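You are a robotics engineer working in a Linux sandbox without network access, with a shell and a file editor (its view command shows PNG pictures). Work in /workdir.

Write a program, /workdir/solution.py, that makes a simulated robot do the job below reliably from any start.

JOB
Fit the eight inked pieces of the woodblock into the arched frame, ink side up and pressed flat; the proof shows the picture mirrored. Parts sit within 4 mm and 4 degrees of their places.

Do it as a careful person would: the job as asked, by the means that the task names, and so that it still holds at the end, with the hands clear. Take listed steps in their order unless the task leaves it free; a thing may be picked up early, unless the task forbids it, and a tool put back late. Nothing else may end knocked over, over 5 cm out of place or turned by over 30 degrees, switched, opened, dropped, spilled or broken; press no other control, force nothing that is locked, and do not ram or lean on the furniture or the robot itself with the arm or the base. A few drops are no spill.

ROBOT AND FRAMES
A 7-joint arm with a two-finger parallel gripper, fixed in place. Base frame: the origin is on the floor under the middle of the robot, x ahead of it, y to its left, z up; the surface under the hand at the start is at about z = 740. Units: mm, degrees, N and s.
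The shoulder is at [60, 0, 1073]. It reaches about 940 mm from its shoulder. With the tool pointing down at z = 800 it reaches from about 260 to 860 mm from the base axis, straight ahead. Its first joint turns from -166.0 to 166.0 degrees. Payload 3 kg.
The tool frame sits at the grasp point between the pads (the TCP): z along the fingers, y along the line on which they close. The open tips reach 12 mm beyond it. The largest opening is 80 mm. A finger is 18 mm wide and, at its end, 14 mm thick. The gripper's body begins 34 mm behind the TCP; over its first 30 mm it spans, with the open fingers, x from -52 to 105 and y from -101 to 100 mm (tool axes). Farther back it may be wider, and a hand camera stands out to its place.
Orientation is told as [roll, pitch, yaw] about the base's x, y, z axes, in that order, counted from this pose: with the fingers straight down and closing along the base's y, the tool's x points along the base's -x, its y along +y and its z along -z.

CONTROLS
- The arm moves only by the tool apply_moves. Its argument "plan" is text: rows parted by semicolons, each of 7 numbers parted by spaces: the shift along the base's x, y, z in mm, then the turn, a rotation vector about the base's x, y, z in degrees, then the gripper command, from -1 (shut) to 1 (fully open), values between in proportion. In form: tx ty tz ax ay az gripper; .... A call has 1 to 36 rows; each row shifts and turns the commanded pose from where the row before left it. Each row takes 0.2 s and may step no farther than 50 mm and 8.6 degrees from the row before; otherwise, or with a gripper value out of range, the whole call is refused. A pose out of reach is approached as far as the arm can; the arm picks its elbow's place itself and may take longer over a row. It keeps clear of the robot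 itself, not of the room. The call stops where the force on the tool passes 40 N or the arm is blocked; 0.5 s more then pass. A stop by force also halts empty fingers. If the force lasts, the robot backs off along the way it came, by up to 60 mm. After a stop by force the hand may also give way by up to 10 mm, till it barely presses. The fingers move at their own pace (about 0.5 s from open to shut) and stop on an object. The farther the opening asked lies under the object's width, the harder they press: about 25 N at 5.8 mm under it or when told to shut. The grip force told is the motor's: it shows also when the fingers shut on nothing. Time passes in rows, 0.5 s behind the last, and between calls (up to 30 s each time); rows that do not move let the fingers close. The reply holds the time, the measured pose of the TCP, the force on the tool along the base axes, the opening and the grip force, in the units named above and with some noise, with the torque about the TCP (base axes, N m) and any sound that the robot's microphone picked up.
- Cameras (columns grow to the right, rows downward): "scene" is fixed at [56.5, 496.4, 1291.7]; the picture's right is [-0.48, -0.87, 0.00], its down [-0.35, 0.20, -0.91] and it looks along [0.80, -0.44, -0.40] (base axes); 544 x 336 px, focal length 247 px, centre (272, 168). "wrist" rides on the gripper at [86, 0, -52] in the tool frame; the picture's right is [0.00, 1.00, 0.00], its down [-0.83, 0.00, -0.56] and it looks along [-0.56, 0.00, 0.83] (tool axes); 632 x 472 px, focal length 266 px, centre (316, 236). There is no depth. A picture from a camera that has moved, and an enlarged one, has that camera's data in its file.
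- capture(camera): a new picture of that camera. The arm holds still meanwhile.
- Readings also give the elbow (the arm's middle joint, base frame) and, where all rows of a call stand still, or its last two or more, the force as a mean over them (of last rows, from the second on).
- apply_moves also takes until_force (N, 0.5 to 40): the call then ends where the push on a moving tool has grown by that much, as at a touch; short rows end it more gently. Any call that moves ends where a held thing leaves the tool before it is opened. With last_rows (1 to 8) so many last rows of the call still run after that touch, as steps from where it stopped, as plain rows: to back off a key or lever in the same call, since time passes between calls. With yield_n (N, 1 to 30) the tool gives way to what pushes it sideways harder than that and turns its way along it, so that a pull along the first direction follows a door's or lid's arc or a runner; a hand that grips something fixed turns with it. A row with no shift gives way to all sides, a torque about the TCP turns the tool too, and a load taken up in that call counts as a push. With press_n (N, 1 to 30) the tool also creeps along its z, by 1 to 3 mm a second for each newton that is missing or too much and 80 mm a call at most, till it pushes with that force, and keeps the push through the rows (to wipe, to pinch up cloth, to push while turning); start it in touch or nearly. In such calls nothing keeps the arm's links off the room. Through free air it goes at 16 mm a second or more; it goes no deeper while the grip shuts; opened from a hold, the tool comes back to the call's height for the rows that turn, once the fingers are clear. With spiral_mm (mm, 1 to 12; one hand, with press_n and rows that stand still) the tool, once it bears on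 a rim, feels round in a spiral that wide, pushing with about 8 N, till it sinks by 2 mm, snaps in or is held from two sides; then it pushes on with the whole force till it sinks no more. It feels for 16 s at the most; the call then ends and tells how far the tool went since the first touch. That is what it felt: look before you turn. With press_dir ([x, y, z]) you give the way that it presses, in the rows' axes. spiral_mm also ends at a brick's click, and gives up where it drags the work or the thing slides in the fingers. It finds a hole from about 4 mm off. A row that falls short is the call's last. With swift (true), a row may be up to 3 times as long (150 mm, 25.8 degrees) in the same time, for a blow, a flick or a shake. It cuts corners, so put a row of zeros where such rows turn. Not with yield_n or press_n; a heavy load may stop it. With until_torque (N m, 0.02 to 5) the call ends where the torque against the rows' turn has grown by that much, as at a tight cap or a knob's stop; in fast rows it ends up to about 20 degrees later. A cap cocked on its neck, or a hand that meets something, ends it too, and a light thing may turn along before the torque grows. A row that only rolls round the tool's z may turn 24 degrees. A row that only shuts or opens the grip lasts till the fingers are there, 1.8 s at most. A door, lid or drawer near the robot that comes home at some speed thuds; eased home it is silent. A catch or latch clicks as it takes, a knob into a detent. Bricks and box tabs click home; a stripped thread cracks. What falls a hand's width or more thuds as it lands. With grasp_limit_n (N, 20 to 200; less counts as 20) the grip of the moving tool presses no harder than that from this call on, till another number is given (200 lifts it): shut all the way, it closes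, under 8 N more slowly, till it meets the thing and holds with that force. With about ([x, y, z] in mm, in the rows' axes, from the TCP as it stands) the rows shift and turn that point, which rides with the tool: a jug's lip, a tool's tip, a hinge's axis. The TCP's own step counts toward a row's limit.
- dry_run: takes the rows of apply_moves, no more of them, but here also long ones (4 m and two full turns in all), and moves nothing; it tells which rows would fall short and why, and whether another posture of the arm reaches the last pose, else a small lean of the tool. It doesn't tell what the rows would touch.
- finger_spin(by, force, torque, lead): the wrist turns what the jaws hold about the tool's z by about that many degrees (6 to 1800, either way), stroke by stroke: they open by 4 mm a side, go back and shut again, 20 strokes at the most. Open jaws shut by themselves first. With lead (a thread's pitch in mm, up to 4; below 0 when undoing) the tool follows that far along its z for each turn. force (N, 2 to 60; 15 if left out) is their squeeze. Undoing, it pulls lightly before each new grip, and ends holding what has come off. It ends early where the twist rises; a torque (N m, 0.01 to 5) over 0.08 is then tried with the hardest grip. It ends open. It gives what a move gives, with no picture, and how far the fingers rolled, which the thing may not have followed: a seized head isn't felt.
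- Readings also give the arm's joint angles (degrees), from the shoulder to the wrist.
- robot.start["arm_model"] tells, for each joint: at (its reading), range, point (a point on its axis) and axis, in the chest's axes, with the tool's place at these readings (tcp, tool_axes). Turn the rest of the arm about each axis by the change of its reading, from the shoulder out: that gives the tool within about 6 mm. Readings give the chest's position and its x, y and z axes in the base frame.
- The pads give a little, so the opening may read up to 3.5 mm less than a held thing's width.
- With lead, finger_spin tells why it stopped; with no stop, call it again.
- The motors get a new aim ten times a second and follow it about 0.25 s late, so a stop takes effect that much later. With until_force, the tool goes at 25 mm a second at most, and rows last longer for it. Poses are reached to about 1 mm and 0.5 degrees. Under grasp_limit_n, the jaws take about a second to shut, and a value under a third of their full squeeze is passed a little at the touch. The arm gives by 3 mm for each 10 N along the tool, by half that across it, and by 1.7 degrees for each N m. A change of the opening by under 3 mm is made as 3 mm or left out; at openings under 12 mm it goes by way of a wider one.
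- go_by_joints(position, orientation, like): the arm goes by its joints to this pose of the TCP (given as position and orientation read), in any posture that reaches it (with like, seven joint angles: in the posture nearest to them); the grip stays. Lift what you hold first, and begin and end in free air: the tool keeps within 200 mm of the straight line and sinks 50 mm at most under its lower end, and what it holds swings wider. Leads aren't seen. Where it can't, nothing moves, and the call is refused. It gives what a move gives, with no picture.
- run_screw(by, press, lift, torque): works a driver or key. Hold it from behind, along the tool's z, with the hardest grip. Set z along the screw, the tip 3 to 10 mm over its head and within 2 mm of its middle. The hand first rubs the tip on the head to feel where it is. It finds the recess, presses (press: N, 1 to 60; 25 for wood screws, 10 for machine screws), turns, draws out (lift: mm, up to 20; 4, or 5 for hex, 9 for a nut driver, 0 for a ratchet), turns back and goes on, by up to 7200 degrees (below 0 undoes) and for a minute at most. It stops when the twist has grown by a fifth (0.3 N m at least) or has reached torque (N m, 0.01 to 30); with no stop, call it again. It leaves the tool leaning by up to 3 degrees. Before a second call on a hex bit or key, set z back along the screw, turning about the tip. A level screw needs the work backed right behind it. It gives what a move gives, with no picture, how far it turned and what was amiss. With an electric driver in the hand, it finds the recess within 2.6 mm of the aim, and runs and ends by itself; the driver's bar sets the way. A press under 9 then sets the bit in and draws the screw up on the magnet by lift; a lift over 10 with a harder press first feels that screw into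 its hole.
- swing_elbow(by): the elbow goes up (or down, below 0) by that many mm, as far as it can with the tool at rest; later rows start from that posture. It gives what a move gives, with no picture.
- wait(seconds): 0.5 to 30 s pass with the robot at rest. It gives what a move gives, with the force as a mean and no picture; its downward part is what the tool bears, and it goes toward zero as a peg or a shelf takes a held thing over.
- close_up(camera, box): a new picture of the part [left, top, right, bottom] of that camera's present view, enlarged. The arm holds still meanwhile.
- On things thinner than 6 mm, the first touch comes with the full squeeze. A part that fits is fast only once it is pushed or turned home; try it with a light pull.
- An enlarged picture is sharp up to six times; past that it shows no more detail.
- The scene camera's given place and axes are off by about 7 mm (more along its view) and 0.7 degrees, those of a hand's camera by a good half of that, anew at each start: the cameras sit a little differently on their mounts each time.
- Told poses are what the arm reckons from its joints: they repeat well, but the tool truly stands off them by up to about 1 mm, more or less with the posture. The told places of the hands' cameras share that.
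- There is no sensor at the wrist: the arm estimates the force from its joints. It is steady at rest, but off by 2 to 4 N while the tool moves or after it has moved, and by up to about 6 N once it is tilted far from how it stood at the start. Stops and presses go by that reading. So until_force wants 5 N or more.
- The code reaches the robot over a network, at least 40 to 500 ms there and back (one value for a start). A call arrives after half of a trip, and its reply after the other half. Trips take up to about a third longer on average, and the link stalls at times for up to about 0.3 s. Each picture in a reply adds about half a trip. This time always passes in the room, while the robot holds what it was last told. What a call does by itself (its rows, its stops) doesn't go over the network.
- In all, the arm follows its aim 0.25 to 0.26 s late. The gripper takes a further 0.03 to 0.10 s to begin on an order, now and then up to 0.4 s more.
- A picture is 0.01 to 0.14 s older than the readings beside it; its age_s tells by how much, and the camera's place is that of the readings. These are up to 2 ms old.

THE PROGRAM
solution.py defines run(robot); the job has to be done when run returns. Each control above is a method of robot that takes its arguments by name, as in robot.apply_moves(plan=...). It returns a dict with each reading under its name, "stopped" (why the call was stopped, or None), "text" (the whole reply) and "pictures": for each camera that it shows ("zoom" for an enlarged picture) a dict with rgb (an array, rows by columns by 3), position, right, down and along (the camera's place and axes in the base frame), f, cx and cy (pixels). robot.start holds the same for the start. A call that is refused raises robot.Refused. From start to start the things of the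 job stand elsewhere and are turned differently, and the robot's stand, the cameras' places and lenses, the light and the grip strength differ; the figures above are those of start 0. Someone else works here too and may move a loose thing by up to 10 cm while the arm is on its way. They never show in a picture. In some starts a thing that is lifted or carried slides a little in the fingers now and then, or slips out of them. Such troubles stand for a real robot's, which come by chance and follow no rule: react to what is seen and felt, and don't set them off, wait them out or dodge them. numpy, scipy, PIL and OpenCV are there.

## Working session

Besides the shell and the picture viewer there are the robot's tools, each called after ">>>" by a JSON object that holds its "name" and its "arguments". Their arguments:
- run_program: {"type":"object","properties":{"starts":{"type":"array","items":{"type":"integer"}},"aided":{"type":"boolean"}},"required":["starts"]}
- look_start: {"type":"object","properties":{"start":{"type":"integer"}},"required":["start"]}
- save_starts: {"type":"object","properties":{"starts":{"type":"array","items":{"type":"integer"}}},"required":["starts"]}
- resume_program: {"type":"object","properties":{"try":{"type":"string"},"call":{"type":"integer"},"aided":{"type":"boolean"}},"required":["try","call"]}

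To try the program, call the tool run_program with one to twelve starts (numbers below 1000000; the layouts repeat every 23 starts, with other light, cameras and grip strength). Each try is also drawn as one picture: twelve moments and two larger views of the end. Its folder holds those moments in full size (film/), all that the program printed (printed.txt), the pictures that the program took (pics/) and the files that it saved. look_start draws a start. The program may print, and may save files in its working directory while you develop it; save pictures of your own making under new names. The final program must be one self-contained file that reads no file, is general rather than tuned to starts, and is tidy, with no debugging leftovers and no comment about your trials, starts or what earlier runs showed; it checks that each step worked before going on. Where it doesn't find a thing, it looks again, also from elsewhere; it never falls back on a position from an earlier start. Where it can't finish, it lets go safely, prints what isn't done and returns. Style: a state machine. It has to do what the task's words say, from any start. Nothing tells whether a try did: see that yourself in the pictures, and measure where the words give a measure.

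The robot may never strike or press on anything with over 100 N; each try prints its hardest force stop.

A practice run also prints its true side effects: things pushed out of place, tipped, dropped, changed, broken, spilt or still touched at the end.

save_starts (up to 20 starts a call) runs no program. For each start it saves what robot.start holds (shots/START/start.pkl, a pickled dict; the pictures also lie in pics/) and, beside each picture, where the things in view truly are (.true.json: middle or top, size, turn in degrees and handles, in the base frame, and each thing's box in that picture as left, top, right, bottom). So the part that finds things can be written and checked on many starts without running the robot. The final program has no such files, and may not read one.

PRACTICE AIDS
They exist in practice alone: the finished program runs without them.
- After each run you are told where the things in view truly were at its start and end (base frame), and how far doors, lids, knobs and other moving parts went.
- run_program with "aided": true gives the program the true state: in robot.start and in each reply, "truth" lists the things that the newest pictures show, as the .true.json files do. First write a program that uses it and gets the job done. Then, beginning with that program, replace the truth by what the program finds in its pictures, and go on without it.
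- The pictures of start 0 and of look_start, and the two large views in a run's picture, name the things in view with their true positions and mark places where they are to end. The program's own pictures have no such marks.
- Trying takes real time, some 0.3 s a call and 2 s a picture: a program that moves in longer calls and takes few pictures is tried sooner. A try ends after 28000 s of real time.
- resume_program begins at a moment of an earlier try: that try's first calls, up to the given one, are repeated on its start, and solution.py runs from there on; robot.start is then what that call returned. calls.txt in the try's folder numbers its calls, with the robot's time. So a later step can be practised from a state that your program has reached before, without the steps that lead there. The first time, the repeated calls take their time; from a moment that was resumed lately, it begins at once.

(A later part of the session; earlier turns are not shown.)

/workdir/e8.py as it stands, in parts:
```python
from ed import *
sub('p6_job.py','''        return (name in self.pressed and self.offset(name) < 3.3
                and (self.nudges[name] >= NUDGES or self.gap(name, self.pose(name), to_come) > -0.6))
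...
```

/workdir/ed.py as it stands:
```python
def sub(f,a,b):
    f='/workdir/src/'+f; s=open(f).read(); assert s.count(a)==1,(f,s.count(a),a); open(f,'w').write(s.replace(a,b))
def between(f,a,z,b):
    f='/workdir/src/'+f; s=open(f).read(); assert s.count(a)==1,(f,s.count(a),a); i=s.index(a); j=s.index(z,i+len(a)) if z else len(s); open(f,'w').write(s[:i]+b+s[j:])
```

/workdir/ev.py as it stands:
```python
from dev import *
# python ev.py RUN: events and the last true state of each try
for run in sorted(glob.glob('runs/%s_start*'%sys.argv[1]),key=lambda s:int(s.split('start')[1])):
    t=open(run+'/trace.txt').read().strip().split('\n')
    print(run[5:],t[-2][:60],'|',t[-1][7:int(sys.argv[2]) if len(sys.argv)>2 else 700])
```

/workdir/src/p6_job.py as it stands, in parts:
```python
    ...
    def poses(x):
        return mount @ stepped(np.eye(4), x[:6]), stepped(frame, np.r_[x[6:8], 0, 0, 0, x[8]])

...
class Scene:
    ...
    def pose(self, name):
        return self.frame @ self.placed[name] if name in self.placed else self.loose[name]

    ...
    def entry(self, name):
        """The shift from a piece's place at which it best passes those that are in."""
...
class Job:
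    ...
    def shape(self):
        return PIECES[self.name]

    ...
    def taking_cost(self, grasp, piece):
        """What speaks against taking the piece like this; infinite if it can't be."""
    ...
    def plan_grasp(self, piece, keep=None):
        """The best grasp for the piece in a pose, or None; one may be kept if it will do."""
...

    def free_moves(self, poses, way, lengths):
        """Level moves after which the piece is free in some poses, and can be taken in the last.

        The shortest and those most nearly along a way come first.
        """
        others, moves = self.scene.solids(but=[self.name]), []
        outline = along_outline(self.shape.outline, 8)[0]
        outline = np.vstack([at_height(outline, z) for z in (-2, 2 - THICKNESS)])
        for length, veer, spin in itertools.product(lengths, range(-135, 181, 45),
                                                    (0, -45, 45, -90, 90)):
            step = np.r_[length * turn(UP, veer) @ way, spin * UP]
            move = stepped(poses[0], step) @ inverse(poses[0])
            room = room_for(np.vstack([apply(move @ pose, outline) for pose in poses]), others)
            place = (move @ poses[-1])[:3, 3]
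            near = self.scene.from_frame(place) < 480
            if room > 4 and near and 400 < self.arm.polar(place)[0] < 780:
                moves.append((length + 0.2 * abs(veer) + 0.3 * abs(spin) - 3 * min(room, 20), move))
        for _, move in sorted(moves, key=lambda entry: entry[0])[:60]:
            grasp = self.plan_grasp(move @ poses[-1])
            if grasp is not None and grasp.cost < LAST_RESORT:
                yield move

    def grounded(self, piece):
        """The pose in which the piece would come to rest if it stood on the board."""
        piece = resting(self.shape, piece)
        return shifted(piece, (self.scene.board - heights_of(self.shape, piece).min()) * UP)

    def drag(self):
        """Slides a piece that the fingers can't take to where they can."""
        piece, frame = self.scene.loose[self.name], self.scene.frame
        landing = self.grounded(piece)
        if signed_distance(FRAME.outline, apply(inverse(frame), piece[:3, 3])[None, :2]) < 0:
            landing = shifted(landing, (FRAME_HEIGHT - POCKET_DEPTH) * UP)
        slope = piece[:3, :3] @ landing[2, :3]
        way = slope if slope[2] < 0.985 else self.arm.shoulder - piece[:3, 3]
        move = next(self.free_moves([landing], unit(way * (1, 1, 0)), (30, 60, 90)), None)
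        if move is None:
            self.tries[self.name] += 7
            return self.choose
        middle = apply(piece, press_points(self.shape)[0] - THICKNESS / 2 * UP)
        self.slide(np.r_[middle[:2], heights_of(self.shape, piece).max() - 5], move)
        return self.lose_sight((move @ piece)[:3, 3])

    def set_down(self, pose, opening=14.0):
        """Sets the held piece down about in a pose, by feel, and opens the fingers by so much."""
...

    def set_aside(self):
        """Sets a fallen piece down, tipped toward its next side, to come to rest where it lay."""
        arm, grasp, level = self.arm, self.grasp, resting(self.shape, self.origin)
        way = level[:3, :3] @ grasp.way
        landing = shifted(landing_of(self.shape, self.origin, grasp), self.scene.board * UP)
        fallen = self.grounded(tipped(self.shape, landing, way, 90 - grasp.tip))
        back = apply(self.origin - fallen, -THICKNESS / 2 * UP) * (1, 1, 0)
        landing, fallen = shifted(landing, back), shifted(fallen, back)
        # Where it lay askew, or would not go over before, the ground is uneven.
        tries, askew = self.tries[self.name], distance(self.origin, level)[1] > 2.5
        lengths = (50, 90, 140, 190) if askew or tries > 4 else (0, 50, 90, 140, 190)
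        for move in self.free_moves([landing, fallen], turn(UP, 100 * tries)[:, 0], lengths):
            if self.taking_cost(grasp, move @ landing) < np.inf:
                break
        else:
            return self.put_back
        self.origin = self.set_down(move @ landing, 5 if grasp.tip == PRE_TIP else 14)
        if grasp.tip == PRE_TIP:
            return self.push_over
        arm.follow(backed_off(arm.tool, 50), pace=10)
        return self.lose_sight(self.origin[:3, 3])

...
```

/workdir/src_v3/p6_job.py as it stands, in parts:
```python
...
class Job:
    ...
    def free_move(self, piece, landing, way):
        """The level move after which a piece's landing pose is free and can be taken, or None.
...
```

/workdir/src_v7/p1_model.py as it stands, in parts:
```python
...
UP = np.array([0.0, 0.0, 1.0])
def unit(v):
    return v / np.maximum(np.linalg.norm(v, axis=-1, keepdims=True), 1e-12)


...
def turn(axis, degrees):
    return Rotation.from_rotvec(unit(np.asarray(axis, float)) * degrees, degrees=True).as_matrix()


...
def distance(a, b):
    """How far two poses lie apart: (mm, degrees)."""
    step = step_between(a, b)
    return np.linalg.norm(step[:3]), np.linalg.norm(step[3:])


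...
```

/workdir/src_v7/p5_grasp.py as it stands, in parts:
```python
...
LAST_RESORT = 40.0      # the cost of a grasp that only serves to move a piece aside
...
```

View /workdir/v/a.png

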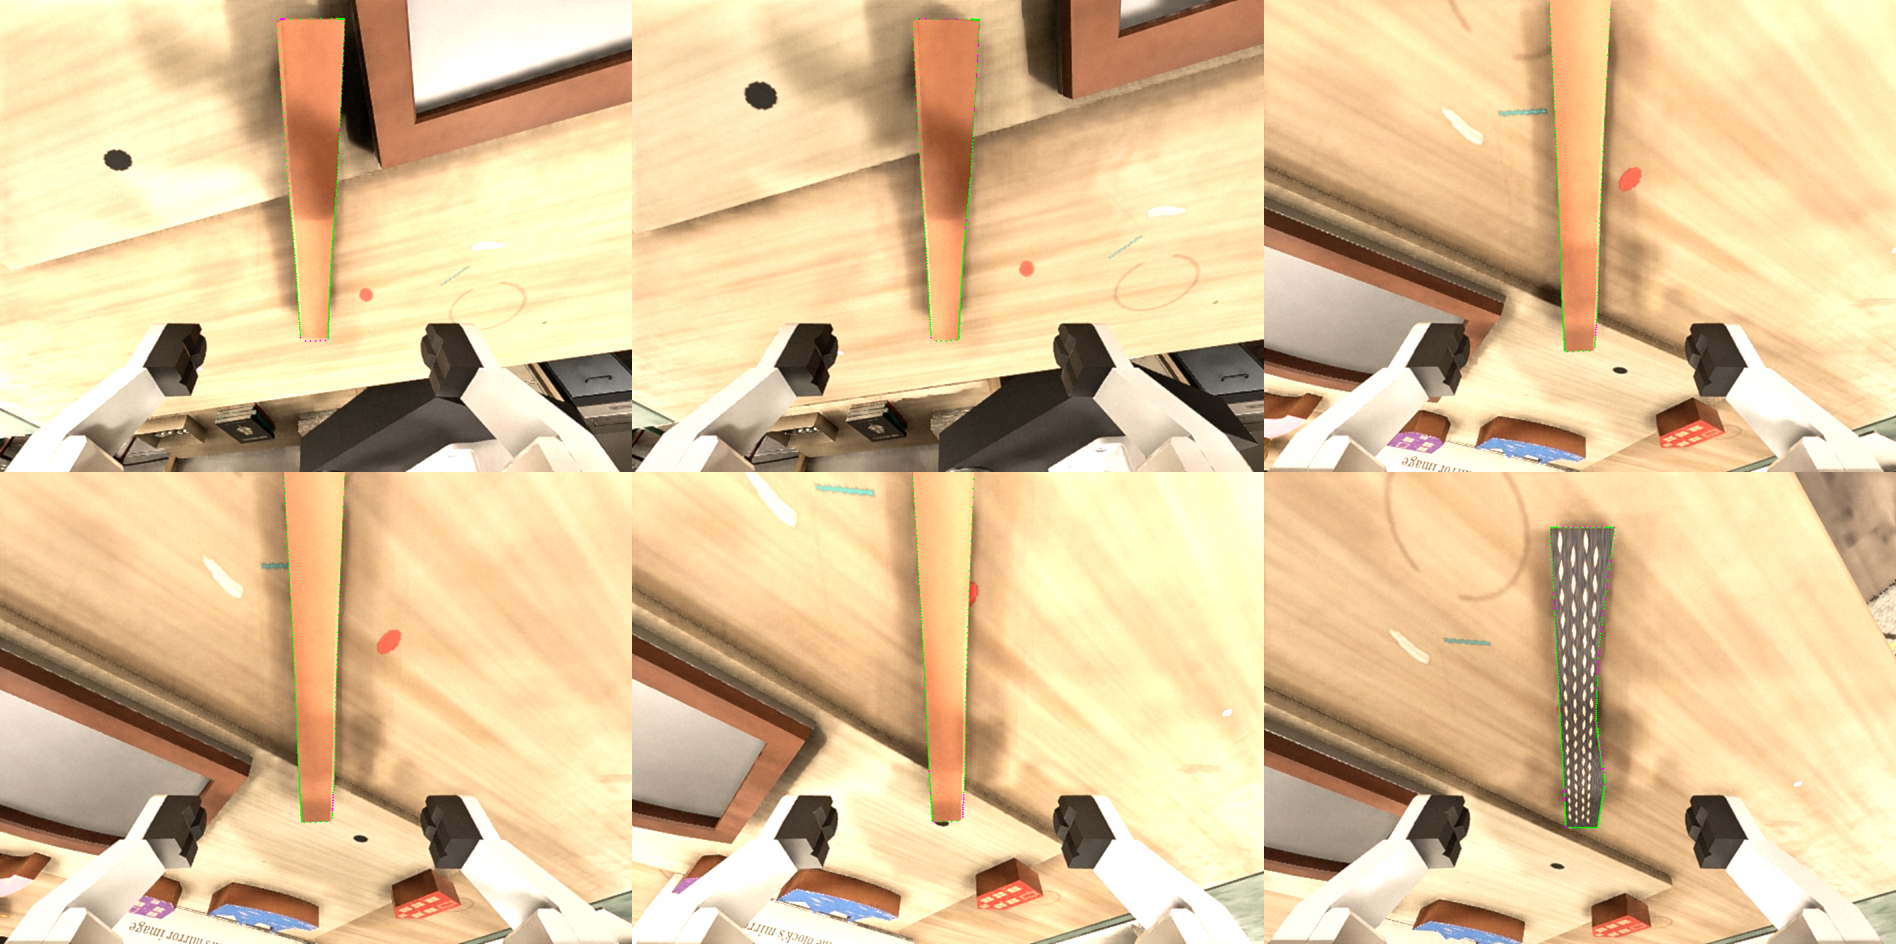

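```bash
cd /workdir && python - <<'E'
from ed import *
between('p6_job.py','''        # Where it lay askew, or would not go over before''','''            if self.taking_cost(grasp, move @ landing)''','''        for move in self.free_moves([landing, fallen], *self.to_even_ground(level)):
''')
sub('p6_job.py','''    def set_aside(self):
''','''    def to_even_ground(self, level):
        """Which way and how far to take a fallen piece, whose pose on even ground is given.

        If it lay askew, it goes downhill; if it would not go over before, somewhere new.
        """
        tries, lengths = self.tries[self.name], self.shape.radius + np.array([10, 50, 100, 150])
        if tries > 6:
            return turn(UP, 100 * tries)[:, 0], lengths
        if distance(self.origin, level)[1] > 2.5:
            return unit(self.origin[:3, :3] @ level[2, :3] * (1, 1, 0)), lengths
        return turn(UP, 100 * tries)[:, 0], lengths if tries > 4 else (0, 50, 90, 140, 190)

    def set_aside(self):
''')
E
grep -n -A24 "def to_even_ground" src/p6_job.py; cat test_drop.py
```

```text
679:    def to_even_ground(self, level):
680-        """Which way and how far to take a fallen piece, whose pose on even ground is given.
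681-
682-        If it lay askew, it goes downhill; if it would not go over before, somewhere new.
683-        """
684-        tries, lengths = self.tries[self.name], self.shape.radius + np.array([10, 50, 100, 150])
685-        if tries > 6:
686-            return turn(UP, 100 * tries)[:, 0], lengths
687-        if distance(self.origin, level)[1] > 2.5:
688-            return unit(self.origin[:3, :3] @ level[2, :3] * (1, 1, 0)), lengths
689-        return turn(UP, 100 * tries)[:, 0], lengths if tries > 4 else (0, 50, 90, 140, 190)
690-
691-    def set_aside(self):
692-        """Sets a fallen piece down, tipped toward its next side, to come to rest where it lay."""
693-        arm, grasp, level = self.arm, self.grasp, resting(self.shape, self.origin)
694-        way = level[:3, :3] @ grasp.way
695-        landing = shifted(landing_of(self.shape, self.origin, grasp), self.scene.board * UP)
696-        fallen = self.grounded(tipped(self.shape, landing, way, 90 - grasp.tip))
697-        back = apply(self.origin - fallen, -THICKNESS / 2 * UP) * (1, 1, 0)
698-        landing, fallen = shifted(landing, back), shifted(fallen, back)
699-        for move in self.free_moves([landing, fallen], *self.to_even_ground(level)):
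700-            if self.taking_cost(grasp, move @ landing) < np.inf:
701-                break
702-        else:
703-            return self.put_back
# practice only: let some pieces fall on purpose, to exercise the recovery
def _main(job):
    rng=np.random.default_rng(int(abs(job.arm.mount[:3,3]).sum()*1000+job.arm.tool[0,3]*7+np.asarray(job.arm.robot.start['pictures']['wrist']['rgb']).sum())%2**31)
    todo=set(rng.choice(list(PIECES),3,replace=False)); carry=job.carry
    def dropper():
        if job.name not in todo: return carry()
        todo.discard(job.name); arm=job.arm
        goal=job.tool_for((HOVER+10)*UP); goal[:2,3]+=rng.normal(0,25,2)
        a=rng.uniform(.55,1); goal[:2,3]=a*goal[:2,3]+(1-a)*arm.tool[:2,3]; goal[2,3]+=rng.uniform(0,25)
        lean=rng.choice([0,25,45]); d=turn(UP,rng.uniform(0,360))[:,0]
        job.travel(goal); 
        g2=shifted(stepped(goal,np.r_[0,0,0,d*lean]),UP*lean*1.2)
        if arm.reaches(g2): arm.follow(g2)
        _say('DROP',job.name,_f(arm.tool[:3,3]),lean); _EV.append('DROP:'+job.name[:4])
        arm.set_jaws(80); job.held=None; arm.follow(shifted(arm.tool,30*UP))
        return job.recover
    dropper.__name__='carry'
    job.carry=dropper
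    job.run()
```

```bash
cd /workdir && python - <<'E'
from ed import *
between('p6_job.py','''    def to_even_ground(self, level):''','''    def set_aside(self):''','''    def to_even_ground(self, level):
        """Which way and how far to take a fallen piece, given its pose on even ground.

        Where it lay askew, or would not go over before, the ground is uneven. It is then
        taken downhill at first, and later a new way each time.
        """
        tries, askew = self.tries[self.name], distance(self.origin, level)[1] > 2.5
        downhill = unit(self.origin[:3, :3] @ level[2, :3] * (1, 1, 0))
        way = downhill if askew and tries <= 6 else turn(UP, 100 * tries)[:, 0]
        least = self.shape.radius + 10 if askew or tries > 4 else 0
        return way, least + np.array([0, 50, 90, 140, 190])

''')
E
python build.py test_drop.py
```

```text
1961 lines
```

>>> {"name": "run_program", "arguments": {"starts": [301,302,303,304,305,306,307,308,309,310], "aided": true}}

```text
start 301: the program ran to its end; ended at 845 s after 395 calls; force stops 0; side effects: none; picture: runs/026_start301/film.png
truly, at the start (base frame, mm): arched block frame middle [568.0, 50.0, 762.0], turned -90.0 degrees; street piece middle [452.0, 305.0, 761.0], turned 126.0 degrees; gabled house piece middle [553.0, 458.0, 757.0], turned -66.0 degrees; stepped house piece middle [726.0, -255.0, 763.0], turned -141.0 degrees; low house piece middle [730.0, 18.0, 763.0], turned -135.0 degrees; tree piece middle [425.0, 15.0, 751.0], turned -18.0 degrees; sun piece middle [459.0, -291.0, 760.0], turned -173.0 degrees; day sky piece middle [657.0, 276.0, 763.0], turned -53.0 degrees; evening sky piece middle [699.0, -75.0, 763.0], turned -91.0 degrees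; inking board middle [625.0, 50.0, 746.0], turned -90.0 degrees
truly, at the end (base frame, mm): arched block frame middle [568.0, 50.0, 762.0], turned -90.0 degrees; street piece middle [511.0, 49.0, 772.0], turned -90.0 degrees; gabled house piece middle [556.0, 127.0, 772.0], turned -90.0 degrees; stepped house piece middle [559.0, 79.0, 772.0], turned -90.0 degrees; low house piece middle [548.0, 30.0, 772.0], turned -90.0 degrees; tree piece middle [559.0, -23.0, 772.0], turned -90.0 degrees; sun piece middle [593.0, 30.0, 772.0], turned -90.0 degrees; day sky piece middle [607.0, 90.0, 772.0], turned -90.0 degrees; evening sky piece middle [609.0, -10.0, 772.0], turned -91.0 degrees; inking board middle [625.0, 50.0, 746.0], turned -90.0 degrees; yellow t-shirt middle [948.0, -80.0, 762.0], its own corners (two of the hem, then the upper outer ends) [[999.0, -57.0, 743.0], [944.0, -86.0, 742.0], [916.0, -18.0, 741.0], [992.0, -195.0, 741.0]], the middle of its top edge [903.0, -115.0, 742.0], 22% lying open; woodcut proof middle [959.0, 250.0, 860.0], turned -93.0 degrees
seated 8 pics 129 real 944 DROP:stre recover:stre>find_pieces take:stre>set_aside set_aside:stre>push_over push_over:stre>find_pieces DROP:step recover:step>find_pieces DROP:sun recover:sun>find_pieces take:sun>set_aside set_aside:sun>find_pieces take:sun>set_aside set_aside:sun>push_over push_over:sun>find_pieces

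start 302: the program ran to its end; ended at 1073 s after 528 calls; force stops 0; side effects: none; picture: runs/026_start302/film.png
truly, at the start (base frame, mm): arched block frame middle [621.0, 55.0, 762.0], turned -90.0 degrees; street piece middle [497.0, 347.0, 760.0], turned 43.0 degrees; gabled house piece middle [644.0, 391.0, 763.0], turned -172.0 degrees; stepped house piece middle [754.0, -252.0, 763.0], turned 171.0 degrees; low house piece middle [781.0, 153.0, 763.0], turned -21.0 degrees; tree piece middle [491.0, -186.0, 758.0], turned -71.0 degrees; sun piece middle [740.0, -354.0, 751.0], turned -59.0 degrees; day sky piece middle [774.0, 303.0, 763.0], turned 149.0 degrees; evening sky piece middle [827.0, -55.0, 763.0], turned -140.0 degrees; inking board middle [678.0, 55.0, 746.0], turned -90.0 degrees
truly, at the end (base frame, mm): arched block frame middle [621.0, 55.0, 762.0], turned -90.0 degrees; street piece middle [564.0, 56.0, 772.0], turned -90.0 degrees; gabled house piece middle [610.0, 132.0, 772.0], turned -90.0 degrees; stepped house piece middle [612.0, 85.0, 772.0], turned -90.0 degrees; low house piece middle [600.0, 37.0, 772.0], turned -90.0 degrees; tree piece middle [612.0, -17.0, 772.0], turned -91.0 degrees; sun piece middle [647.0, 35.0, 772.0], turned -91.0 degrees; day sky piece middle [660.0, 96.0, 772.0], turned -90.0 degrees; evening sky piece middle [662.0, -4.0, 772.0], turned -90.0 degrees; inking board middle [678.0, 55.0, 746.0], turned -90.0 degrees; yellow t-shirt middle [998.0, -80.0, 762.0], its own corners (two of the hem, then the upper outer ends) [[1049.0, -57.0, 743.0], [994.0, -86.0, 742.0], [966.0, -18.0, 741.0], [1042.0, -195.0, 741.0]], the middle of its top edge [953.0, -115.0,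 742.0], 22% lying open; woodcut proof middle [1035.0, 223.0, 860.0], turned -96.0 degrees
seated 8 pics 192 real 1138 DROP:stre recover:stre>find_pieces DROP:gabl recover:gabl>find_pieces take:gabl>set_aside set_aside:gabl!slip recover:gabl>find_pieces take:gabl>set_aside set_aside:gabl>find_pieces take:gabl>set_aside set_aside:gabl!slip recover:gabl>find_pieces unwind take:low !slip

start 303: the program ran to its end; ended at 957 s after 458 calls; force stops 1, the hardest at 40 N; side effects: none; picture: runs/026_start303/film.png
truly, at the start (base frame, mm): arched block frame middle [587.0, -101.0, 762.0], turned 73.0 degrees; street piece middle [471.0, 179.0, 759.0], turned 174.0 degrees; gabled house piece middle [616.0, 204.0, 763.0], turned -5.0 degrees; stepped house piece middle [678.0, -509.0, 757.0], turned -101.0 degrees; low house piece middle [744.0, -156.0, 763.0], turned 0.0 degrees; tree piece middle [483.0, -349.0, 751.0], turned 167.0 degrees; sun piece middle [554.0, -487.0, 761.0], turned -97.0 degrees; day sky piece middle [741.0, 150.0, 763.0], turned 82.0 degrees; evening sky piece middle [668.0, -309.0, 763.0], turned 94.0 degrees
truly, at the end (base frame, mm): arched block frame middle [587.0, -101.0, 762.0], turned 73.0 degrees; street piece middle [642.0, -117.0, 772.0], turned 73.0 degrees; gabled house piece middle [578.0, -178.0, 772.0], turned 73.0 degrees; stepped house piece middle [588.0, -131.0, 772.0], turned 73.0 degrees; low house piece middle [612.0, -87.0, 772.0], turned 74.0 degrees; tree piece middle [617.0, -33.0, 772.0], turned 73.0 degrees; sun piece middle [569.0, -74.0, 772.0], turned 73.0 degrees; day sky piece middle [539.0, -128.0, 772.0], turned 73.0 degrees; evening sky piece middle [565.0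, -31.0, 772.0], turned 74.0 degrees; inking board middle [675.0, -100.0, 746.0], turned -90.0 degrees; woodcut proof middle [959.0, 134.0, 860.0], turned -84.0 degrees; yellow t-shirt middle [998.0, -230.0, 762.0], its own corners (two of the hem, then the upper outer ends) [[1049.0, -207.0, 743.0], [994.0, -236.0, 742.0], [966.0, -168.0, 741.0], [1042.0, -345.0, 741.0]], the middle of its top edge [953.0, -265.0, 742.0], 22% lying open
seated 8 pics 161 real 1105 DROP:stre recover:stre>find_pieces take:stre>set_aside set_aside:stre>push_over push_over:stre>find_pieces take:stre!slip recover:stre>find_pieces take:stre>set_aside set_aside:stre>push_over push_over:stre>find_pieces carry:stre!slip recover:stre>find_pieces DROP:gabl recover:gabl>find_pieces

start 304: the program ran to its end; ended at 1407 s after 568 calls; force stops 0; side effects: none; picture: runs/026_start304/film.png
truly, at the start (base frame, mm): arched block frame middle [627.0, -48.0, 762.0], turned -90.0 degrees; street piece middle [498.0, 205.0, 753.0], turned 88.0 degrees; gabled house piece middle [663.0, 356.0, 758.0], turned 27.0 degrees; stepped house piece middle [784.0, -333.0, 763.0], turned 148.0 degrees; low house piece middle [800.0, 21.0, 763.0], turned -85.0 degrees; tree piece middle [464.0, -233.0, 751.0], turned -160.0 degrees; sun piece middle [584.0, -413.0, 763.0], turned 143.0 degrees; day sky piece middle [780.0, 188.0, 763.0], turned 180.0 degrees; evening sky piece middle [821.0, -119.0, 763.0], turned 140.0 degrees
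truly, at the end (base frame, mm): arched block frame middle [627.0, -48.0, 762.0], turned -90.0 degrees; street piece middle [570.0, -47.0, 772.0], turned -90.0 degrees; gabled house piece middle [615.0, 28.0, 772.0], turned -91.0 degrees; stepped house piece middle [616.0, -19.0, 772.0], turned -91.0 degrees; low house piece middle [607.0, -68.0, 772.0], turned -91.0 degrees; tree piece middle [618.0, -121.0, 772.0], turned -90.0 degrees; sun piece middle [652.0, -69.0, 772.0], turned -91.0 degrees; day sky piece middle [667.0, -8.0, 772.0], turned -90.0 degrees; evening sky piece middle [668.0, -108.0, 772.0], turned -90.0 degrees; inking board middle [684.0, -48.0, 746.0], turned -90.0 degrees; yellow t-shirt middle [998.0, -180.0, 762.0], its own corners (two of the hem, then the upper outer ends) [[1049.0, -157.0, 743.0], [994.0, -186.0, 742.0], [966.0, -118.0, 741.0], [1042.0, -295.0, 741.0]], the middle of its top edge [953.0, -215.0, 742.0], 22% lying open; woodcut proof middle [1005.0, 179.0, 860.0], turned -77.0 degrees
seated 8 pics 213 real 1473 take:stre>set_aside set_aside:stre>push_over push_over:stre>find_pieces DROP:tree recover:tree>find_pieces take:tree>set_aside set_aside:tree>find_pieces take:tree>set_aside set_aside:tree>push_over push_over:tree>find_pieces DROP:step recover:step>find_pieces take:step>set_aside set_aside:step>find_pieces

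start 305: the program ran to its end; ended at 671 s after 352 calls; force stops 0; side effects: none; picture: runs/026_start305/film.png
truly, at the start (base frame, mm): arched block frame middle [560.0, 105.0, 762.0], turned -91.0 degrees; street piece middle [493.0, 360.0, 763.0], turned 87.0 degrees; gabled house piece middle [612.0, 431.0, 763.0], turned 0.0 degrees; stepped house piece middle [619.0, -194.0, 763.0], turned -174.0 degrees; low house piece middle [713.0, 145.0, 763.0], turned 84.0 degrees; tree piece middle [449.0, -99.0, 760.0], turned -170.0 degrees; sun piece middle [545.0, -171.0, 763.0], turned 172.0 degrees; day sky piece middle [687.0, 353.0, 763.0], turned 81.0 degrees; evening sky piece middle [705.0, 16.0, 763.0], turned 81.0 degrees; inking board middle [617.0, 104.0, 746.0], turned -91.0 degrees
truly, at the end (base frame, mm): arched block frame middle [561.0, 105.0, 762.0], turned -91.0 degrees; street piece middle [504.0, 105.0, 772.0], turned -91.0 degrees; gabled house piece middle [549.0, 181.0, 772.0], turned -90.0 degrees; stepped house piece middle [551.0, 134.0, 772.0], turned -91.0 degrees; low house piece middle [540.0, 85.0, 772.0], turned -91.0 degrees; tree piece middle [552.0, 32.0, 772.0], turned -91.0 degrees; sun piece middle [585.0, 84.0, 772.0], turned -91.0 degrees; day sky piece middle [600.0, 144.0, 772.0], turned -91.0 degrees; evening sky piece middle [601.0, 44.0, 772.0], turned -91.0 degrees; inking board middle [618.0, 104.0, 746.0], turned -91.0 degrees; yellow t-shirt middle [948.0, -30.0, 762.0], its own corners (two of the hem, then the upper outer ends) [[999.0, -7.0, 743.0], [944.0, -36.0, 742.0], [916.0, 32.0, 741.0], [992.0, -145.0, 741.0]], the middle of its top edge [903.0, -65.0, 742.0],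 22% lying open; woodcut proof middle [983.0, 277.0, 860.0], turned -87.0 degrees
seated 8 pics 102 real 740 DROP:step recover:step>find_pieces DROP:day  recover:day >find_pieces DROP:sun recover:sun>find_pieces take:sun>set_aside set_aside:sun>find_pieces take:sun>set_aside set_aside:sun>push_over push_over:sun>find_pieces

start 306: the program ran to its end; ended at 768 s after 404 calls; force stops 0; side effects: none; picture: runs/026_start306/film.png
truly, at the start (base frame, mm): arched block frame middle [628.0, -175.0, 762.0], turned -90.0 degrees; street piece middle [501.0, 395.0, 751.0], turned -96.0 degrees; gabled house piece middle [629.0, 423.0, 763.0], turned 58.0 degrees; stepped house piece middle [810.0, -194.0, 763.0], turned -124.0 degrees; low house piece middle [791.0, 43.0, 763.0], turned 4.0 degrees; tree piece middle [460.0, -107.0, 751.0], turned 104.0 degrees; sun piece middle [796.0, -292.0, 763.0], turned 50.0 degrees; day sky piece middle [741.0, 300.0, 763.0], turned 82.0 degrees; evening sky piece middle [817.0, 132.0, 763.0], turned 9.0 degrees; inking board middle [675.0, 50.0, 746.0], turned -90.0 degrees
truly, at the end (base frame, mm): arched block frame middle [628.0, -175.0, 762.0], turned -90.0 degrees; street piece middle [571.0, -175.0, 772.0], turned -90.0 degrees; gabled house piece middle [617.0, -99.0, 772.0], turned -90.0 degrees; stepped house piece middle [618.0, -146.0, 772.0], turned -90.0 degrees; low house piece middle [609.0, -195.0, 772.0], turned -89.0 degrees; tree piece middle [620.0, -248.0, 772.0], turned -90.0 degrees; sun piece middle [655.0, -196.0, 772.0], turned -89.0 degrees; day sky piece middle [668.0, -135.0, 772.0], turned -90.0 degrees; evening sky piece middle [670.0, -236.0, 772.0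], turned -90.0 degrees; inking board middle [675.0, 50.0, 746.0], turned -90.0 degrees; yellow t-shirt middle [998.0, -80.0, 762.0], its own corners (two of the hem, then the upper outer ends) [[1049.0, -57.0, 743.0], [994.0, -86.0, 742.0], [966.0, -18.0, 741.0], [1042.0, -195.0, 741.0]], the middle of its top edge [953.0, -115.0, 742.0], 22% lying open; folded teal t-shirt middle [1003.0, -423.0, 792.0], turned 90.0 degrees
seated 8 pics 144 real 869 recover:stre>find_pieces close_in:gabl>approach approach:gabl>find_pieces take:tree!slip recover:tree>find_pieces DROP:tree recover:tree>find_pieces carry:day !slip recover:day >find_pieces carry:even!slip recover:even>find_pieces DROP:sun recover:sun>find_pieces

start 307: the program ran to its end; ended at 728 s after 391 calls; force stops 0; side effects: none; picture: runs/026_start307/film.png
truly, at the start (base frame, mm): arched block frame middle [568.0, 100.0, 762.0], turned -90.0 degrees; street piece middle [443.0, 350.0, 758.0], turned 76.0 degrees; gabled house piece middle [568.0, 466.0, 763.0], turned -49.0 degrees; stepped house piece middle [622.0, -217.0, 763.0], turned -43.0 degrees; low house piece middle [588.0, 274.0, 763.0], turned -112.0 degrees; tree piece middle [492.0, -78.0, 763.0], turned -87.0 degrees; sun piece middle [721.0, -162.0, 763.0], turned -40.0 degrees; day sky piece middle [691.0, 350.0, 763.0], turned 82.0 degrees; evening sky piece middle [766.0, 158.0, 763.0], turned -165.0 degrees
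truly, at the end (base frame, mm): arched block frame middle [568.0, 100.0, 762.0], turned -90.0 degrees; street piece middle [511.0, 99.0, 772.0], turned -90.0 degrees; gabled house piece middle [556.0, 176.0, 772.0], turned -91.0 degrees; stepped house piece middle [558.0, 129.0, 772.0], turned -90.0 degrees; low house piece middle [548.0, 79.0, 772.0], turned -90.0 degrees; tree piece middle [560.0, 26.0, 772.0], turned -90.0 degrees; sun piece middle [593.0, 79.0, 772.0], turned -92.0 degrees; day sky piece middle [607.0, 139.0, 772.0], turned -89.0 degrees; evening sky piece middle [609.0, 39.0, 772.0], turned -90.0 degrees; inking board middle [625.0, 100.0, 746.0], turned -90.0 degrees; woodcut proof middle [962.0, 274.0, 860.0], turned -87.0 degrees; yellow t-shirt middle [948.0, -30.0, 762.0], its own corners (two of the hem, then the upper outer ends) [[999.0, -7.0, 743.0], [944.0, -36.0, 742.0], [916.0, 32.0, 741.0], [992.0, -145.0, 741.0]], the middle of its top edge [903.0, -65.0, 742.0], 22% lying open
seated 8 pics 128 real 811 recover:gabl>find_pieces approach:tree>find_pieces DROP:step recover:step>find_pieces press:step>check choose:step>nudge nudge:step>check DROP:low  recover:low >find_pieces carry:day !slip recover:day >find_pieces choose:step>nudge nudge:step>check choose:step>nudge

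start 308: the program ran to its end; ended at 669 s after 343 calls; force stops 1, the hardest at 40 N; side effects: none; picture: runs/026_start308/film.png
truly, at the start (base frame, mm): arched block frame middle [562.0, -28.0, 762.0], turned -91.0 degrees; street piece middle [450.0, 246.0, 751.0], turned -90.0 degrees; gabled house piece middle [683.0, 334.0, 763.0], turned -96.0 degrees; stepped house piece middle [744.0, -321.0, 763.0], turned -162.0 degrees; low house piece middle [757.0, 25.0, 763.0], turned -140.0 degrees; tree piece middle [503.0, -246.0, 763.0], turned -138.0 degrees; sun piece middle [416.0, -349.0, 751.0], turned 153.0 degrees; day sky piece middle [694.0, 198.0, 763.0], turned 57.0 degrees; evening sky piece middle [711.0, -155.0, 763.0], turned 118.0 degrees; inking board middle [619.0, -29.0, 746.0], turned -91.0 degrees
truly, at the end (base frame, mm): arched block frame middle [562.0, -28.0, 762.0], turned -91.0 degrees; street piece middle [506.0, -28.0, 772.0], turned -91.0 degrees; gabled house piece middle [553.0, 49.0, 772.0], turned -91.0 degrees; stepped house piece middle [554.0, 2.0, 772.0], turned -91.0 degrees; low house piece middle [543.0, -47.0, 772.0], turned -90.0 degrees; tree piece middle [552.0, -101.0, 772.0], turned -91.0 degrees; sun piece middle [588.0, -48.0, 772.0], turned -91.0 degrees; day sky piece middle [602.0, 12.0, 772.0], turned -91.0 degrees; evening sky piece middle [602.0, -88.0, 772.0], turned -91.0 degrees; inking board middle [619.0, -29.0, 746.0], turned -91.0 degrees; woodcut proof middle [951.0, 150.0, 860.0], turned -91.0 degrees; yellow t-shirt middle [948.0, -180.0, 762.0], its own corners (two of the hem, then the upper outer ends) [[999.0, -157.0, 743.0], [944.0, -186.0, 742.0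], [916.0, -118.0, 741.0], [992.0, -295.0, 741.0]], the middle of its top edge [903.0, -215.0, 742.0], 22% lying open
seated 8 pics 112 real 796 DROP:stre recover:stre>find_pieces DROP:gabl recover:gabl>find_pieces DROP:tree recover:tree>find_pieces

start 309: the program ran to its end; ended at 1188 s after 530 calls; force stops 0; side effects: none; picture: runs/026_start309/film.png
truly, at the start (base frame, mm): arched block frame middle [619.0, 36.0, 762.0], turned -90.0 degrees; street piece middle [526.0, 334.0, 763.0], turned 8.0 degrees; stepped house piece middle [699.0, -321.0, 763.0], turned 74.0 degrees; low house piece middle [792.0, 167.0, 763.0], turned 91.0 degrees; tree piece middle [460.0, -88.0, 751.0], turned 73.0 degrees; sun piece middle [471.0, -237.0, 751.0], turned 128.0 degrees; day sky piece middle [743.0, 286.0, 763.0], turned 82.0 degrees; evening sky piece middle [798.0, 76.0, 763.0], turned -180.0 degrees
truly, at the end (base frame, mm): arched block frame middle [620.0, 36.0, 762.0], turned -90.0 degrees; street piece middle [563.0, 36.0, 772.0], turned -90.0 degrees; gabled house piece middle [607.0, 112.0, 772.0], turned -90.0 degrees; stepped house piece middle [609.0, 66.0, 772.0], turned -90.0 degrees; low house piece middle [601.0, 16.0, 772.0], turned -90.0 degrees; tree piece middle [611.0, -37.0, 772.0], turned -90.0 degrees; sun piece middle [645.0, 16.0, 772.0], turned -90.0 degrees; day sky piece middle [659.0, 77.0, 772.0], turned -90.0 degrees; evening sky piece middle [661.0, -24.0, 772.0], turned -90.0 degrees; inking board middle [677.0, 36.0, 746.0], turned -90.0 degrees; yellow t-shirt middle [998.0, -80.0, 762.0], its own corners (two of the hem, then the upper outer ends) [[1049.0, -57.0, 743.0], [994.0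, -86.0, 742.0], [966.0, -18.0, 741.0], [1042.0, -195.0, 741.0]], the middle of its top edge [954.0, -116.0, 742.0], 22% lying open
seated 8 pics 194 real 1333 DROP:tree recover:tree>find_pieces take:tree>set_aside set_aside:tree>find_pieces take:tree>set_aside set_aside:tree>push_over push_over:tree>find_pieces DROP:step recover:step>find_pieces take:step>set_aside set_aside:step>push_over push_over:step>find_pieces DROP:low  recover:low >find_pieces

start 310: the program ran to its end; ended at 648 s after 333 calls; force stops 0; side effects: none; picture: runs/026_start310/film.png
truly, at the start (base frame, mm): arched block frame middle [622.0, 96.0, 762.0], turned 175.0 degrees; street piece middle [481.0, 340.0, 751.0], turned 79.0 degrees; gabled house piece middle [601.0, 308.0, 763.0], turned 38.0 degrees; stepped house piece middle [683.0, -303.0, 763.0], turned 114.0 degrees; low house piece middle [841.0, 223.0, 759.0], turned 1.0 degrees; tree piece middle [515.0, -82.0, 762.0], turned -93.0 degrees; sun piece middle [497.0, -266.0, 758.0], turned -56.0 degrees; day sky piece middle [741.0, 300.0, 763.0], turned 82.0 degrees; evening sky piece middle [822.0, 35.0, 763.0], turned -88.0 degrees; inking board middle [675.0, 50.0, 746.0], turned -90.0 degrees
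truly, at the end (base frame, mm): arched block frame middle [622.0, 96.0, 762.0], turned 175.0 degrees; street piece middle [628.0, 152.0, 772.0], turned 175.0 degrees; gabled house piece middle [699.0, 101.0, 772.0], turned 175.0 degrees; stepped house piece middle [652.0, 104.0, 772.0], turned 175.0 degrees; low house piece middle [604.0, 118.0, 772.0], turned 175.0 degrees; tree piece middle [550.0, 111.0, 772.0], turned 175.0 degrees; sun piece middle [600.0, 74.0, 772.0], turned 174.0 degrees; day sky piece middle [659.0, 54.0, 772.0], turned 175.0 degrees; evening sky piece middle [559.0, 61.0, 772.0], turned 175.0 degrees; inking board middle [675.0, 50.0, 746.0], turned -90.0 degrees; woodcut proof middle [1023.0, 266.0, 860.0], turned -86.0 degrees; yellow t-shirt middle [998.0, -80.0, 762.0], its own corners (two of the hem, then the upper outer ends) [[1049.0, -57.0, 743.0], [994.0, -86.0, 742.0], [966.0, -18.0, 741.0], [1042.0, -195.0, 741.0]], the middle of its top edge [953.0, -115.0, 742.0], 22% lying open
seated 8 pics 101 real 723 DROP:stre recover:stre>find_pieces DROP:gabl recover:gabl>find_pieces DROP:even recover:even>find_pieces press:even>check choose:even>nudge nudge:even>check
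```

```bash
cd /workdir; for s in 303 308; do grep -n -B7 -A4 -E "passed|blocked|40 N|over the limit" runs/026_start$s/trace.txt | cut -c1-260; echo; done; python ev.py 026 1500 | cut -c1-1200 | grep -E "start30[2349]"
```

```text
182-[867] align evening sky -> align #151(even 0.96/0.83)(fram 0.85/0.47) err [-0.05,0.05,-10.53,0.25,0.12,-0.19] entry [-1.,1.5] fr [586.95,-101.53,73.21]
183-[867] align evening sky -> lower #152(even 0.96/0.83)(fram 0.86/0.41) err [1.08,-1.61,1.11,-0.03,-0.23,-0.11] entry [-1.,1.5] fr [586.86,-101.66,73.17]
184-     mv 11 [0.,0.,-11.] {'until_force': 7.0} -> [573.0, -19.3, 802.5] F [0.3, -0.4, 1.2] w 55.4  
185-     mv 15 [0.68,-1.53,-15.34] {'until_force': 7.0} -> [573.0, -20.5, 787.8] F [1.5, -0.9, 0.1] w 55.4  
186-[876] lower evening sky -> let_go
187-[879] let_go evening sky -> check
188-[881] check evening sky -> choose #153(fram 0.99/0.47)(even 0.97/0.88 i0.87)(day  0.83/0.90 i0.86)(low  0.78/0.99 i0.78)(step 0.99/0.83 i0.84)(tree 0.77/0.70 i0.77)(gabl 0.82/0.79 i0.69) fr [586.83,-101.21,73.13] off st[-0.2,0.1,0.2] ga[-0.1,-0.6,0.2] tr[0
189:     mv 29 [0.,0.,-29.] {'until_force': 7.0} -> [562.9, -27.9, 795.3] F [0.8, 0.0, 1.9] w 0.0 stopped in row 27: the force on the tool passed its limit at 40 N (the 
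190-     mv 4 [0.,0.,0.] {'press_n': 18.0} -> [563.0, -27.9, 795.1] F [-3.9, -0.3, 18.2] w 0.0  
191-[894] press evening sky -> choose
192-[898] approach sun -> close_in #154(sun 0.96/0.99) piece [555.83,-492.42,771.12] tilt 24 r 699 grasp [0.,4.07,3.] hd 0 lean 0 roll 0 w 42 c -0.9
193-[903] close_in sun -> take #155(sun 0.97/0.92)

117-     mv 11 [0.,0.,-11.] {'until_force': 7.0} -> [606.4, 16.5, 802.0] F [1.1, 0.1, -2.1] w 47.3  
118-     mv 6 [-1.18,-0.88,-5.72] {'until_force': 7.0} -> [605.5, 15.7, 795.5] F [0.8, 1.1, -1.7] w 47.3 stopped in row 6: the force on the tool changed by as much as was aske 
119-[508] lower day sky -> let_go
120-[511] let_go day sky -> check
121-[514] check day sky -> choose #96(fram 0.99/0.53)(day  0.91/0.79 i0.88)(low  0.76/0.99 i0.76)(step 0.92/0.96 i0.82)(tree 0.89/0.89 i0.82)(gabl 0.86/0.79 i0.69)(stre 0.92/0.80 i0.77) fr [561.89,-28.14,-91.] off st[0.7,0.1,0.] ga[0.2,0.2,0.2] tr[0.4,-0.4,0.4
122-     mv 29 [0.,0.,-29.] {'until_force': 7.0} -> [606.4, 16.3, 795.5] F [2.1, -1.3, -2.0] w 0.0 stopped in row 28: the force on the tool changed by as much as was ask 
123-     mv 4 [0.,0.,0.] {'press_n': 18.0} -> [607.6, 16.0, 795.4] F [-2.5, -0.1, 17.9] w 0.0  
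124:     mv 29 [0.,0.,-29.] {'until_force': 7.0} -> [615.9, -21.8, 795.4] F [-0.3, 1.0, -2.5] w 0.0 stopped in row 28: the force on the tool passed its limit at 40 N (the 
125-     mv 4 [0.,0.,0.] {'press_n': 18.0} -> [616.7, -22.0, 795.1] F [-7.8, 2.0, 18.7] w 0.0  
126-     mv 29 [0.,0.,-29.] {'until_force': 7.0} -> [596.8, 53.7, 795.4] F [-1.3, 1.4, -1.2] w 0.0 stopped in row 28: the force on the tool changed by as much as was ask 
127-     mv 4 [0.,0.,0.] {'press_n': 18.0} -> [597.5, 53.6, 795.2] F [-4.0, 0.3, 16.9] w 0.0  
128-[548] press day sky -> choose

026_start302 All eight pieces are seated. | DROP:stre recover:stre>find_pieces DROP:gabl recover:gabl>find_pieces take:gabl>set_aside set_aside:gabl!slip recover:gabl>find_pieces take:gabl>set_aside set_aside:gabl>find_pieces take:gabl>set_aside set_aside:gabl!slip recover:gabl>find_pieces unwind take:low !slip recover:low >find_pieces DROP:sun recover:sun>find_pieces take:sun>set_aside set_aside:sun>find_pieces take:sun>set_aside set_aside:sun>push_over push_over:sun>find_pieces
026_start303 All eight pieces are seated. | DROP:stre recover:stre>find_pieces take:stre>set_aside set_aside:stre>push_over push_over:stre>find_pieces take:stre!slip recover:stre>find_pieces take:stre>set_aside set_aside:stre>push_over push_over:stre>find_pieces carry:stre!slip recover:stre>find_pieces DROP:gabl recover:gabl>find_pieces press:gabl>check choose:gabl>nudge nudge:gabl>check choose:gabl>nudge nudge:gabl>check choose:gabl>nudge nudge:gabl>check DROP:day  recover:day >find_pieces press:day >check choose:day >nudge nudge:day >check
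026_start304 All eight pieces are seated. | take:stre>set_aside set_aside:stre>push_over push_over:stre>find_pieces DROP:tree recover:tree>find_pieces take:tree>set_aside set_aside:tree>find_pieces take:tree>set_aside set_aside:tree>push_over push_over:tree>find_pieces DROP:step recover:step>find_pieces take:step>set_aside set_aside:step>find_pieces take:step>set_aside set_aside:step!slip recover:step>find_pieces take:step>set_aside set_aside:step>find_pieces take:step>set_aside set_aside:step>push_over push_over:step>find_pieces DROP:low  recover:low >find_pieces align:day >put_back put_back:day >find_pieces
026_start309 All eight pieces are seated. | DROP:tree recover:tree>find_pieces take:tree>set_aside set_aside:tree>find_pieces take:tree>set_aside set_aside:tree>push_over push_over:tree>find_pieces DROP:step recover:step>find_pieces take:step>set_aside set_aside:step>push_over push_over:step>find_pieces DROP:low  recover:low >find_pieces approach:low >choose take:low >set_aside set_aside:low >put_back put_back:low >find_pieces take:low >set_aside set_aside:low >put_back put_back:low >find_pieces approach:low >choose take:low >set_aside set_aside:low >find_pieces take:low >set_aside set_aside:low >push_over push_over:low >find_pieces
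```

```bash
cd /workdir && grep -v "^     mv" runs/026_start309/trace.txt | grep -A34 "DROP low" | cut -c1-220; grep -h "passed its limit" runs/026_start30[38]/calls.txt | cut -c1-400 | head
```

```text
DROP low house [648.9,40.8,881.6] 45
[657] recover low house -> find_pieces
[691] find_pieces low house -> check #118 #119(day  0.95/0.54 i0.86) #120(even 0.93/0.98 i0.92) #121(sun 0.95/1.00 i0.81) #122(low  0.84/0.91 i0.00) #123 #124 #125(day  0.97/0.90 i0.88)
[696] check low house -> choose #126(fram 0.98/0.63)(step 0.85/0.98 i0.85)(tree 0.89/0.99 i0.80)(gabl 0.89/0.85 i0.69)(stre 0.94/0.87 i0.70) fr [618.76,37.04,-90.11] off st[0.3,-0.7,-0.] ga[0.1,-1.6,-0.1] tr[0.5,-0.3,-0.
[701] approach low house -> choose #127(low  0.87/0.99 i0.00) piece [740.58,20.85,752.4] tilt 163 r 681 grasp [-1.63,-30.48,-11.] hd -3 lean 105 roll 55 w 22 c inf tip 22
[718] approach low house -> approach #128(low  0.95/0.99 i0.00) piece [743.33,21.46,751.7] tilt 178 r 684 grasp [29.08,3.63,-25.54] hd 4 lean 154 roll -0 w 53 c inf tip 86
[732] approach low house -> close_in #129(low  0.97/0.99 i0.00) piece [743.94,21.63,752.15] tilt 179 r 684 grasp [0.65,-4.1,-25.64] hd -90 lean 160 roll 0 w 51 c 4.3 tip 80
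[737] close_in low house -> take #130(low  0.95/0.99)
[742] take low house -> set_aside
[742] set_aside low house -> put_back
[750] put_back low house -> find_pieces
[780] find_pieces low house -> check #131 #132(day  0.95/0.98 i0.88) #133(even 0.94/0.99 i0.88) #134(sun 0.96/1.00 i0.88) #135(low  0.80/0.99 i0.00) #136 #137(low  0.94/0.86 i0.00)
[791] check low house -> choose #138(fram 0.98/0.62)(step 0.84/0.99 i0.83)(tree 0.89/0.99 i0.79)(gabl 0.88/0.85 i0.68)(stre 0.94/0.85 i0.70) fr [618.96,37.15,-90.09] off st[0.4,-0.7,-0.] ga[0.1,-1.6,-0.1] tr[0.6,-0.4,-0.
[798] approach low house -> approach #139(low  0.99/0.99 i0.00) piece [743.43,21.69,751.62] tilt 179 r 684 grasp [0.65,7.9,-25.64] hd -90 lean 160 roll 0 w 51 c 10.6 tip 80
[800] approach low house -> close_in #140(low  0.97/0.99 i0.00) piece [743.7,21.5,751.87] tilt 179 r 684 grasp [0.65,-4.1,-25.64] hd -90 lean 160 roll 0 w 51 c 6.5 tip 80
[803] close_in low house -> take #141(low  0.96/0.99)
[809] take low house -> set_aside
[809] set_aside low house -> put_back
[817] put_back low house -> find_pieces
[822] find_pieces low house -> check #142 #143(day  0.95/0.98 i0.88) #144(even 0.94/0.99 i0.89) #145(sun 0.94/1.00 i0.83) #146(low  0.83/0.99 i0.00)
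[850] check low house -> choose #147(fram 0.98/0.63)(step 0.85/0.98 i0.84)(tree 0.89/0.99 i0.79)(gabl 0.88/0.85 i0.68)(stre 0.94/0.85 i0.70) fr [618.56,37.06,-90.03] off st[0.3,-0.7,0.] ga[0.,-1.6,-0.1] tr[0.5,-0.3,-0.2]
[856] approach low house -> choose #148(low  0.98/0.99 i0.00) piece [742.45,21.14,752.07] tilt 179 r 683 grasp [1.56,-30.38,-11.] hd -165 lean 105 roll -55 w 22 c inf tip 22
[866] approach low house -> approach #149(low  0.94/0.99 i0.00) piece [743.18,21.83,752.43] tilt 179 r 684 grasp [0.65,-10.1,-25.64] hd -90 lean 160 roll 0 w 51 c inf tip 80
[868] approach low house -> close_in #150(low  0.99/0.99 i0.00) piece [742.65,21.96,751.67] tilt 179 r 683 grasp [0.65,1.9,-25.64] hd -90 lean 160 roll 0 w 51 c 7.4 tip 80
[872] close_in low house -> take #151(low  0.95/0.99)
[878] take low house -> set_aside
[893] set_aside low house -> find_pieces
[913] find_pieces low house -> check #152 #153(day  0.94/0.98 i0.87) #154(even 0.96/0.97 i0.86) #155(sun 0.98/1.00 i0.85) #156(low  0.94/0.99 i0.00) #157 #158(low  0.99/0.99 i0.00)
[923] check low house -> choose #159(fram 0.99/0.63)(step 0.85/0.98 i0.82)(tree 0.89/0.99 i0.79)(gabl 0.88/0.85 i0.67)(stre 0.94/0.87 i0.69) fr [618.6,37.04,-90.06] off st[0.3,-0.6,0.] ga[0.,-1.6,-0.1] tr[0.5,-0.3,-0.2] 
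[927] approach low house -> close_in #160(low  0.98/0.99 i0.00) piece [781.83,-82.61,780.69] tilt 90 r 727 grasp [-0.06,-30.12,-11.] hd -0 lean 90 roll 57 w 22 c 0.0 tip 22
[930] close_in low house -> take #161(low  0.91/0.99)
[936] take low house -> set_aside
[942] set_aside low house -> push_over
[948] push_over low house -> find_pieces
[951] find_pieces low house -> check #162 #163(low  0.92/0.99 i0.72) #164(day  0.92/0.97 i0.87) #165(even 0.96/0.98 i0.87) #166(sun 0.98/1.00 i0.84)
```

```bash
cd /workdir && python - <<'E'
from ed import *
between('p6_job.py','''    def free_moves(self, poses, way, lengths):''','''        others, moves = self.scene''','''    def free_move(self, poses, way, lengths):
        """A level move after which the piece is free in some poses, and can be taken in the last.

        It is as short and as nearly along a way as can be; None if there is no such move.
        For a held piece, the hand must also have room in the first pose.
        """
''')
between('p6_job.py','''        for _, move in sorted(moves, key=lambda entry: entry[0])[:60]:''','''    def grounded(self, piece):''','''        moves = (move for _, move in sorted(moves, key=lambda entry: entry[0])
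                 if self.held is None or self.taking_cost(self.grasp, move @ poses[0]) < np.inf)
        for move in itertools.islice(moves, 60):
            grasp = self.plan_grasp(move @ poses[-1])
            if grasp is not None and grasp.cost < LAST_RESORT:
                return move
        return None

''')
sub('p6_job.py','''next(self.free_moves([landing], unit(way * (1, 1, 0)), (30, 60, 90)), None)''','''self.free_move([landing], unit(way * (1, 1, 0)), (30, 60, 90))''')
between('p6_job.py','''        for move in self.free_moves([landing, fallen]''','''        self.origin = self.set_down(move @ landing''','''        move = self.free_move([landing, fallen], *self.to_even_ground(level))
        if move is None:
            return self.put_back
''')
E
grep -n "free_move" src/*.py; grep -n -A30 "def free_move" src/p6_job.py; python build.py test_drop.py; awk 'length>100' src/p*.py
```

```text
src/p6_job.py:618:    def free_move(self, poses, way, lengths):
src/p6_job.py:657:        move = self.free_move([landing], unit(way * (1, 1, 0)), (30, 60, 90))
src/p6_job.py:703:        move = self.free_move([landing, fallen], *self.to_even_ground(level))
618:    def free_move(self, poses, way, lengths):
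619-        """A level move after which the piece is free in some poses, and can be taken in the last.
620-
621-        It is as short and as nearly along a way as can be; None if there is no such move.
622-        For a held piece, the hand must also have room in the first pose.
623-        """
624-        others, moves = self.scene.solids(but=[self.name]), []
625-        outline = along_outline(self.shape.outline, 8)[0]
626-        outline = np.vstack([at_height(outline, z) for z in (-2, 2 - THICKNESS)])
627-        for length, veer, spin in itertools.product(lengths, range(-135, 181, 45),
628-                                                    (0, -45, 45, -90, 90)):
629-            step = np.r_[length * turn(UP, veer) @ way, spin * UP]
630-            move = stepped(poses[0], step) @ inverse(poses[0])
631-            room = room_for(np.vstack([apply(move @ pose, outline) for pose in poses]), others)
632-            place = (move @ poses[-1])[:3, 3]
633-            near = self.scene.from_frame(place) < 480
634-            if room > 4 and near and 400 < self.arm.polar(place)[0] < 780:
635-                moves.append((length + 0.2 * abs(veer) + 0.3 * abs(spin) - 3 * min(room, 20), move))
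636-        moves = (move for _, move in sorted(moves, key=lambda entry: entry[0])
637-                 if self.held is None or self.taking_cost(self.grasp, move @ poses[0]) < np.inf)
638-        for move in itertools.islice(moves, 60):
639-            grasp = self.plan_grasp(move @ poses[-1])
640-            if grasp is not None and grasp.cost < LAST_RESORT:
641-                return move
642-        return None
643-
644-    def grounded(self, piece):
645-        """The pose in which the piece would come to rest if it stood on the board."""
646-        piece = resting(self.shape, piece)
647-        return shifted(piece, (self.scene.board - heights_of(self.shape, piece).min()) * UP)
648-
1963 lines
```

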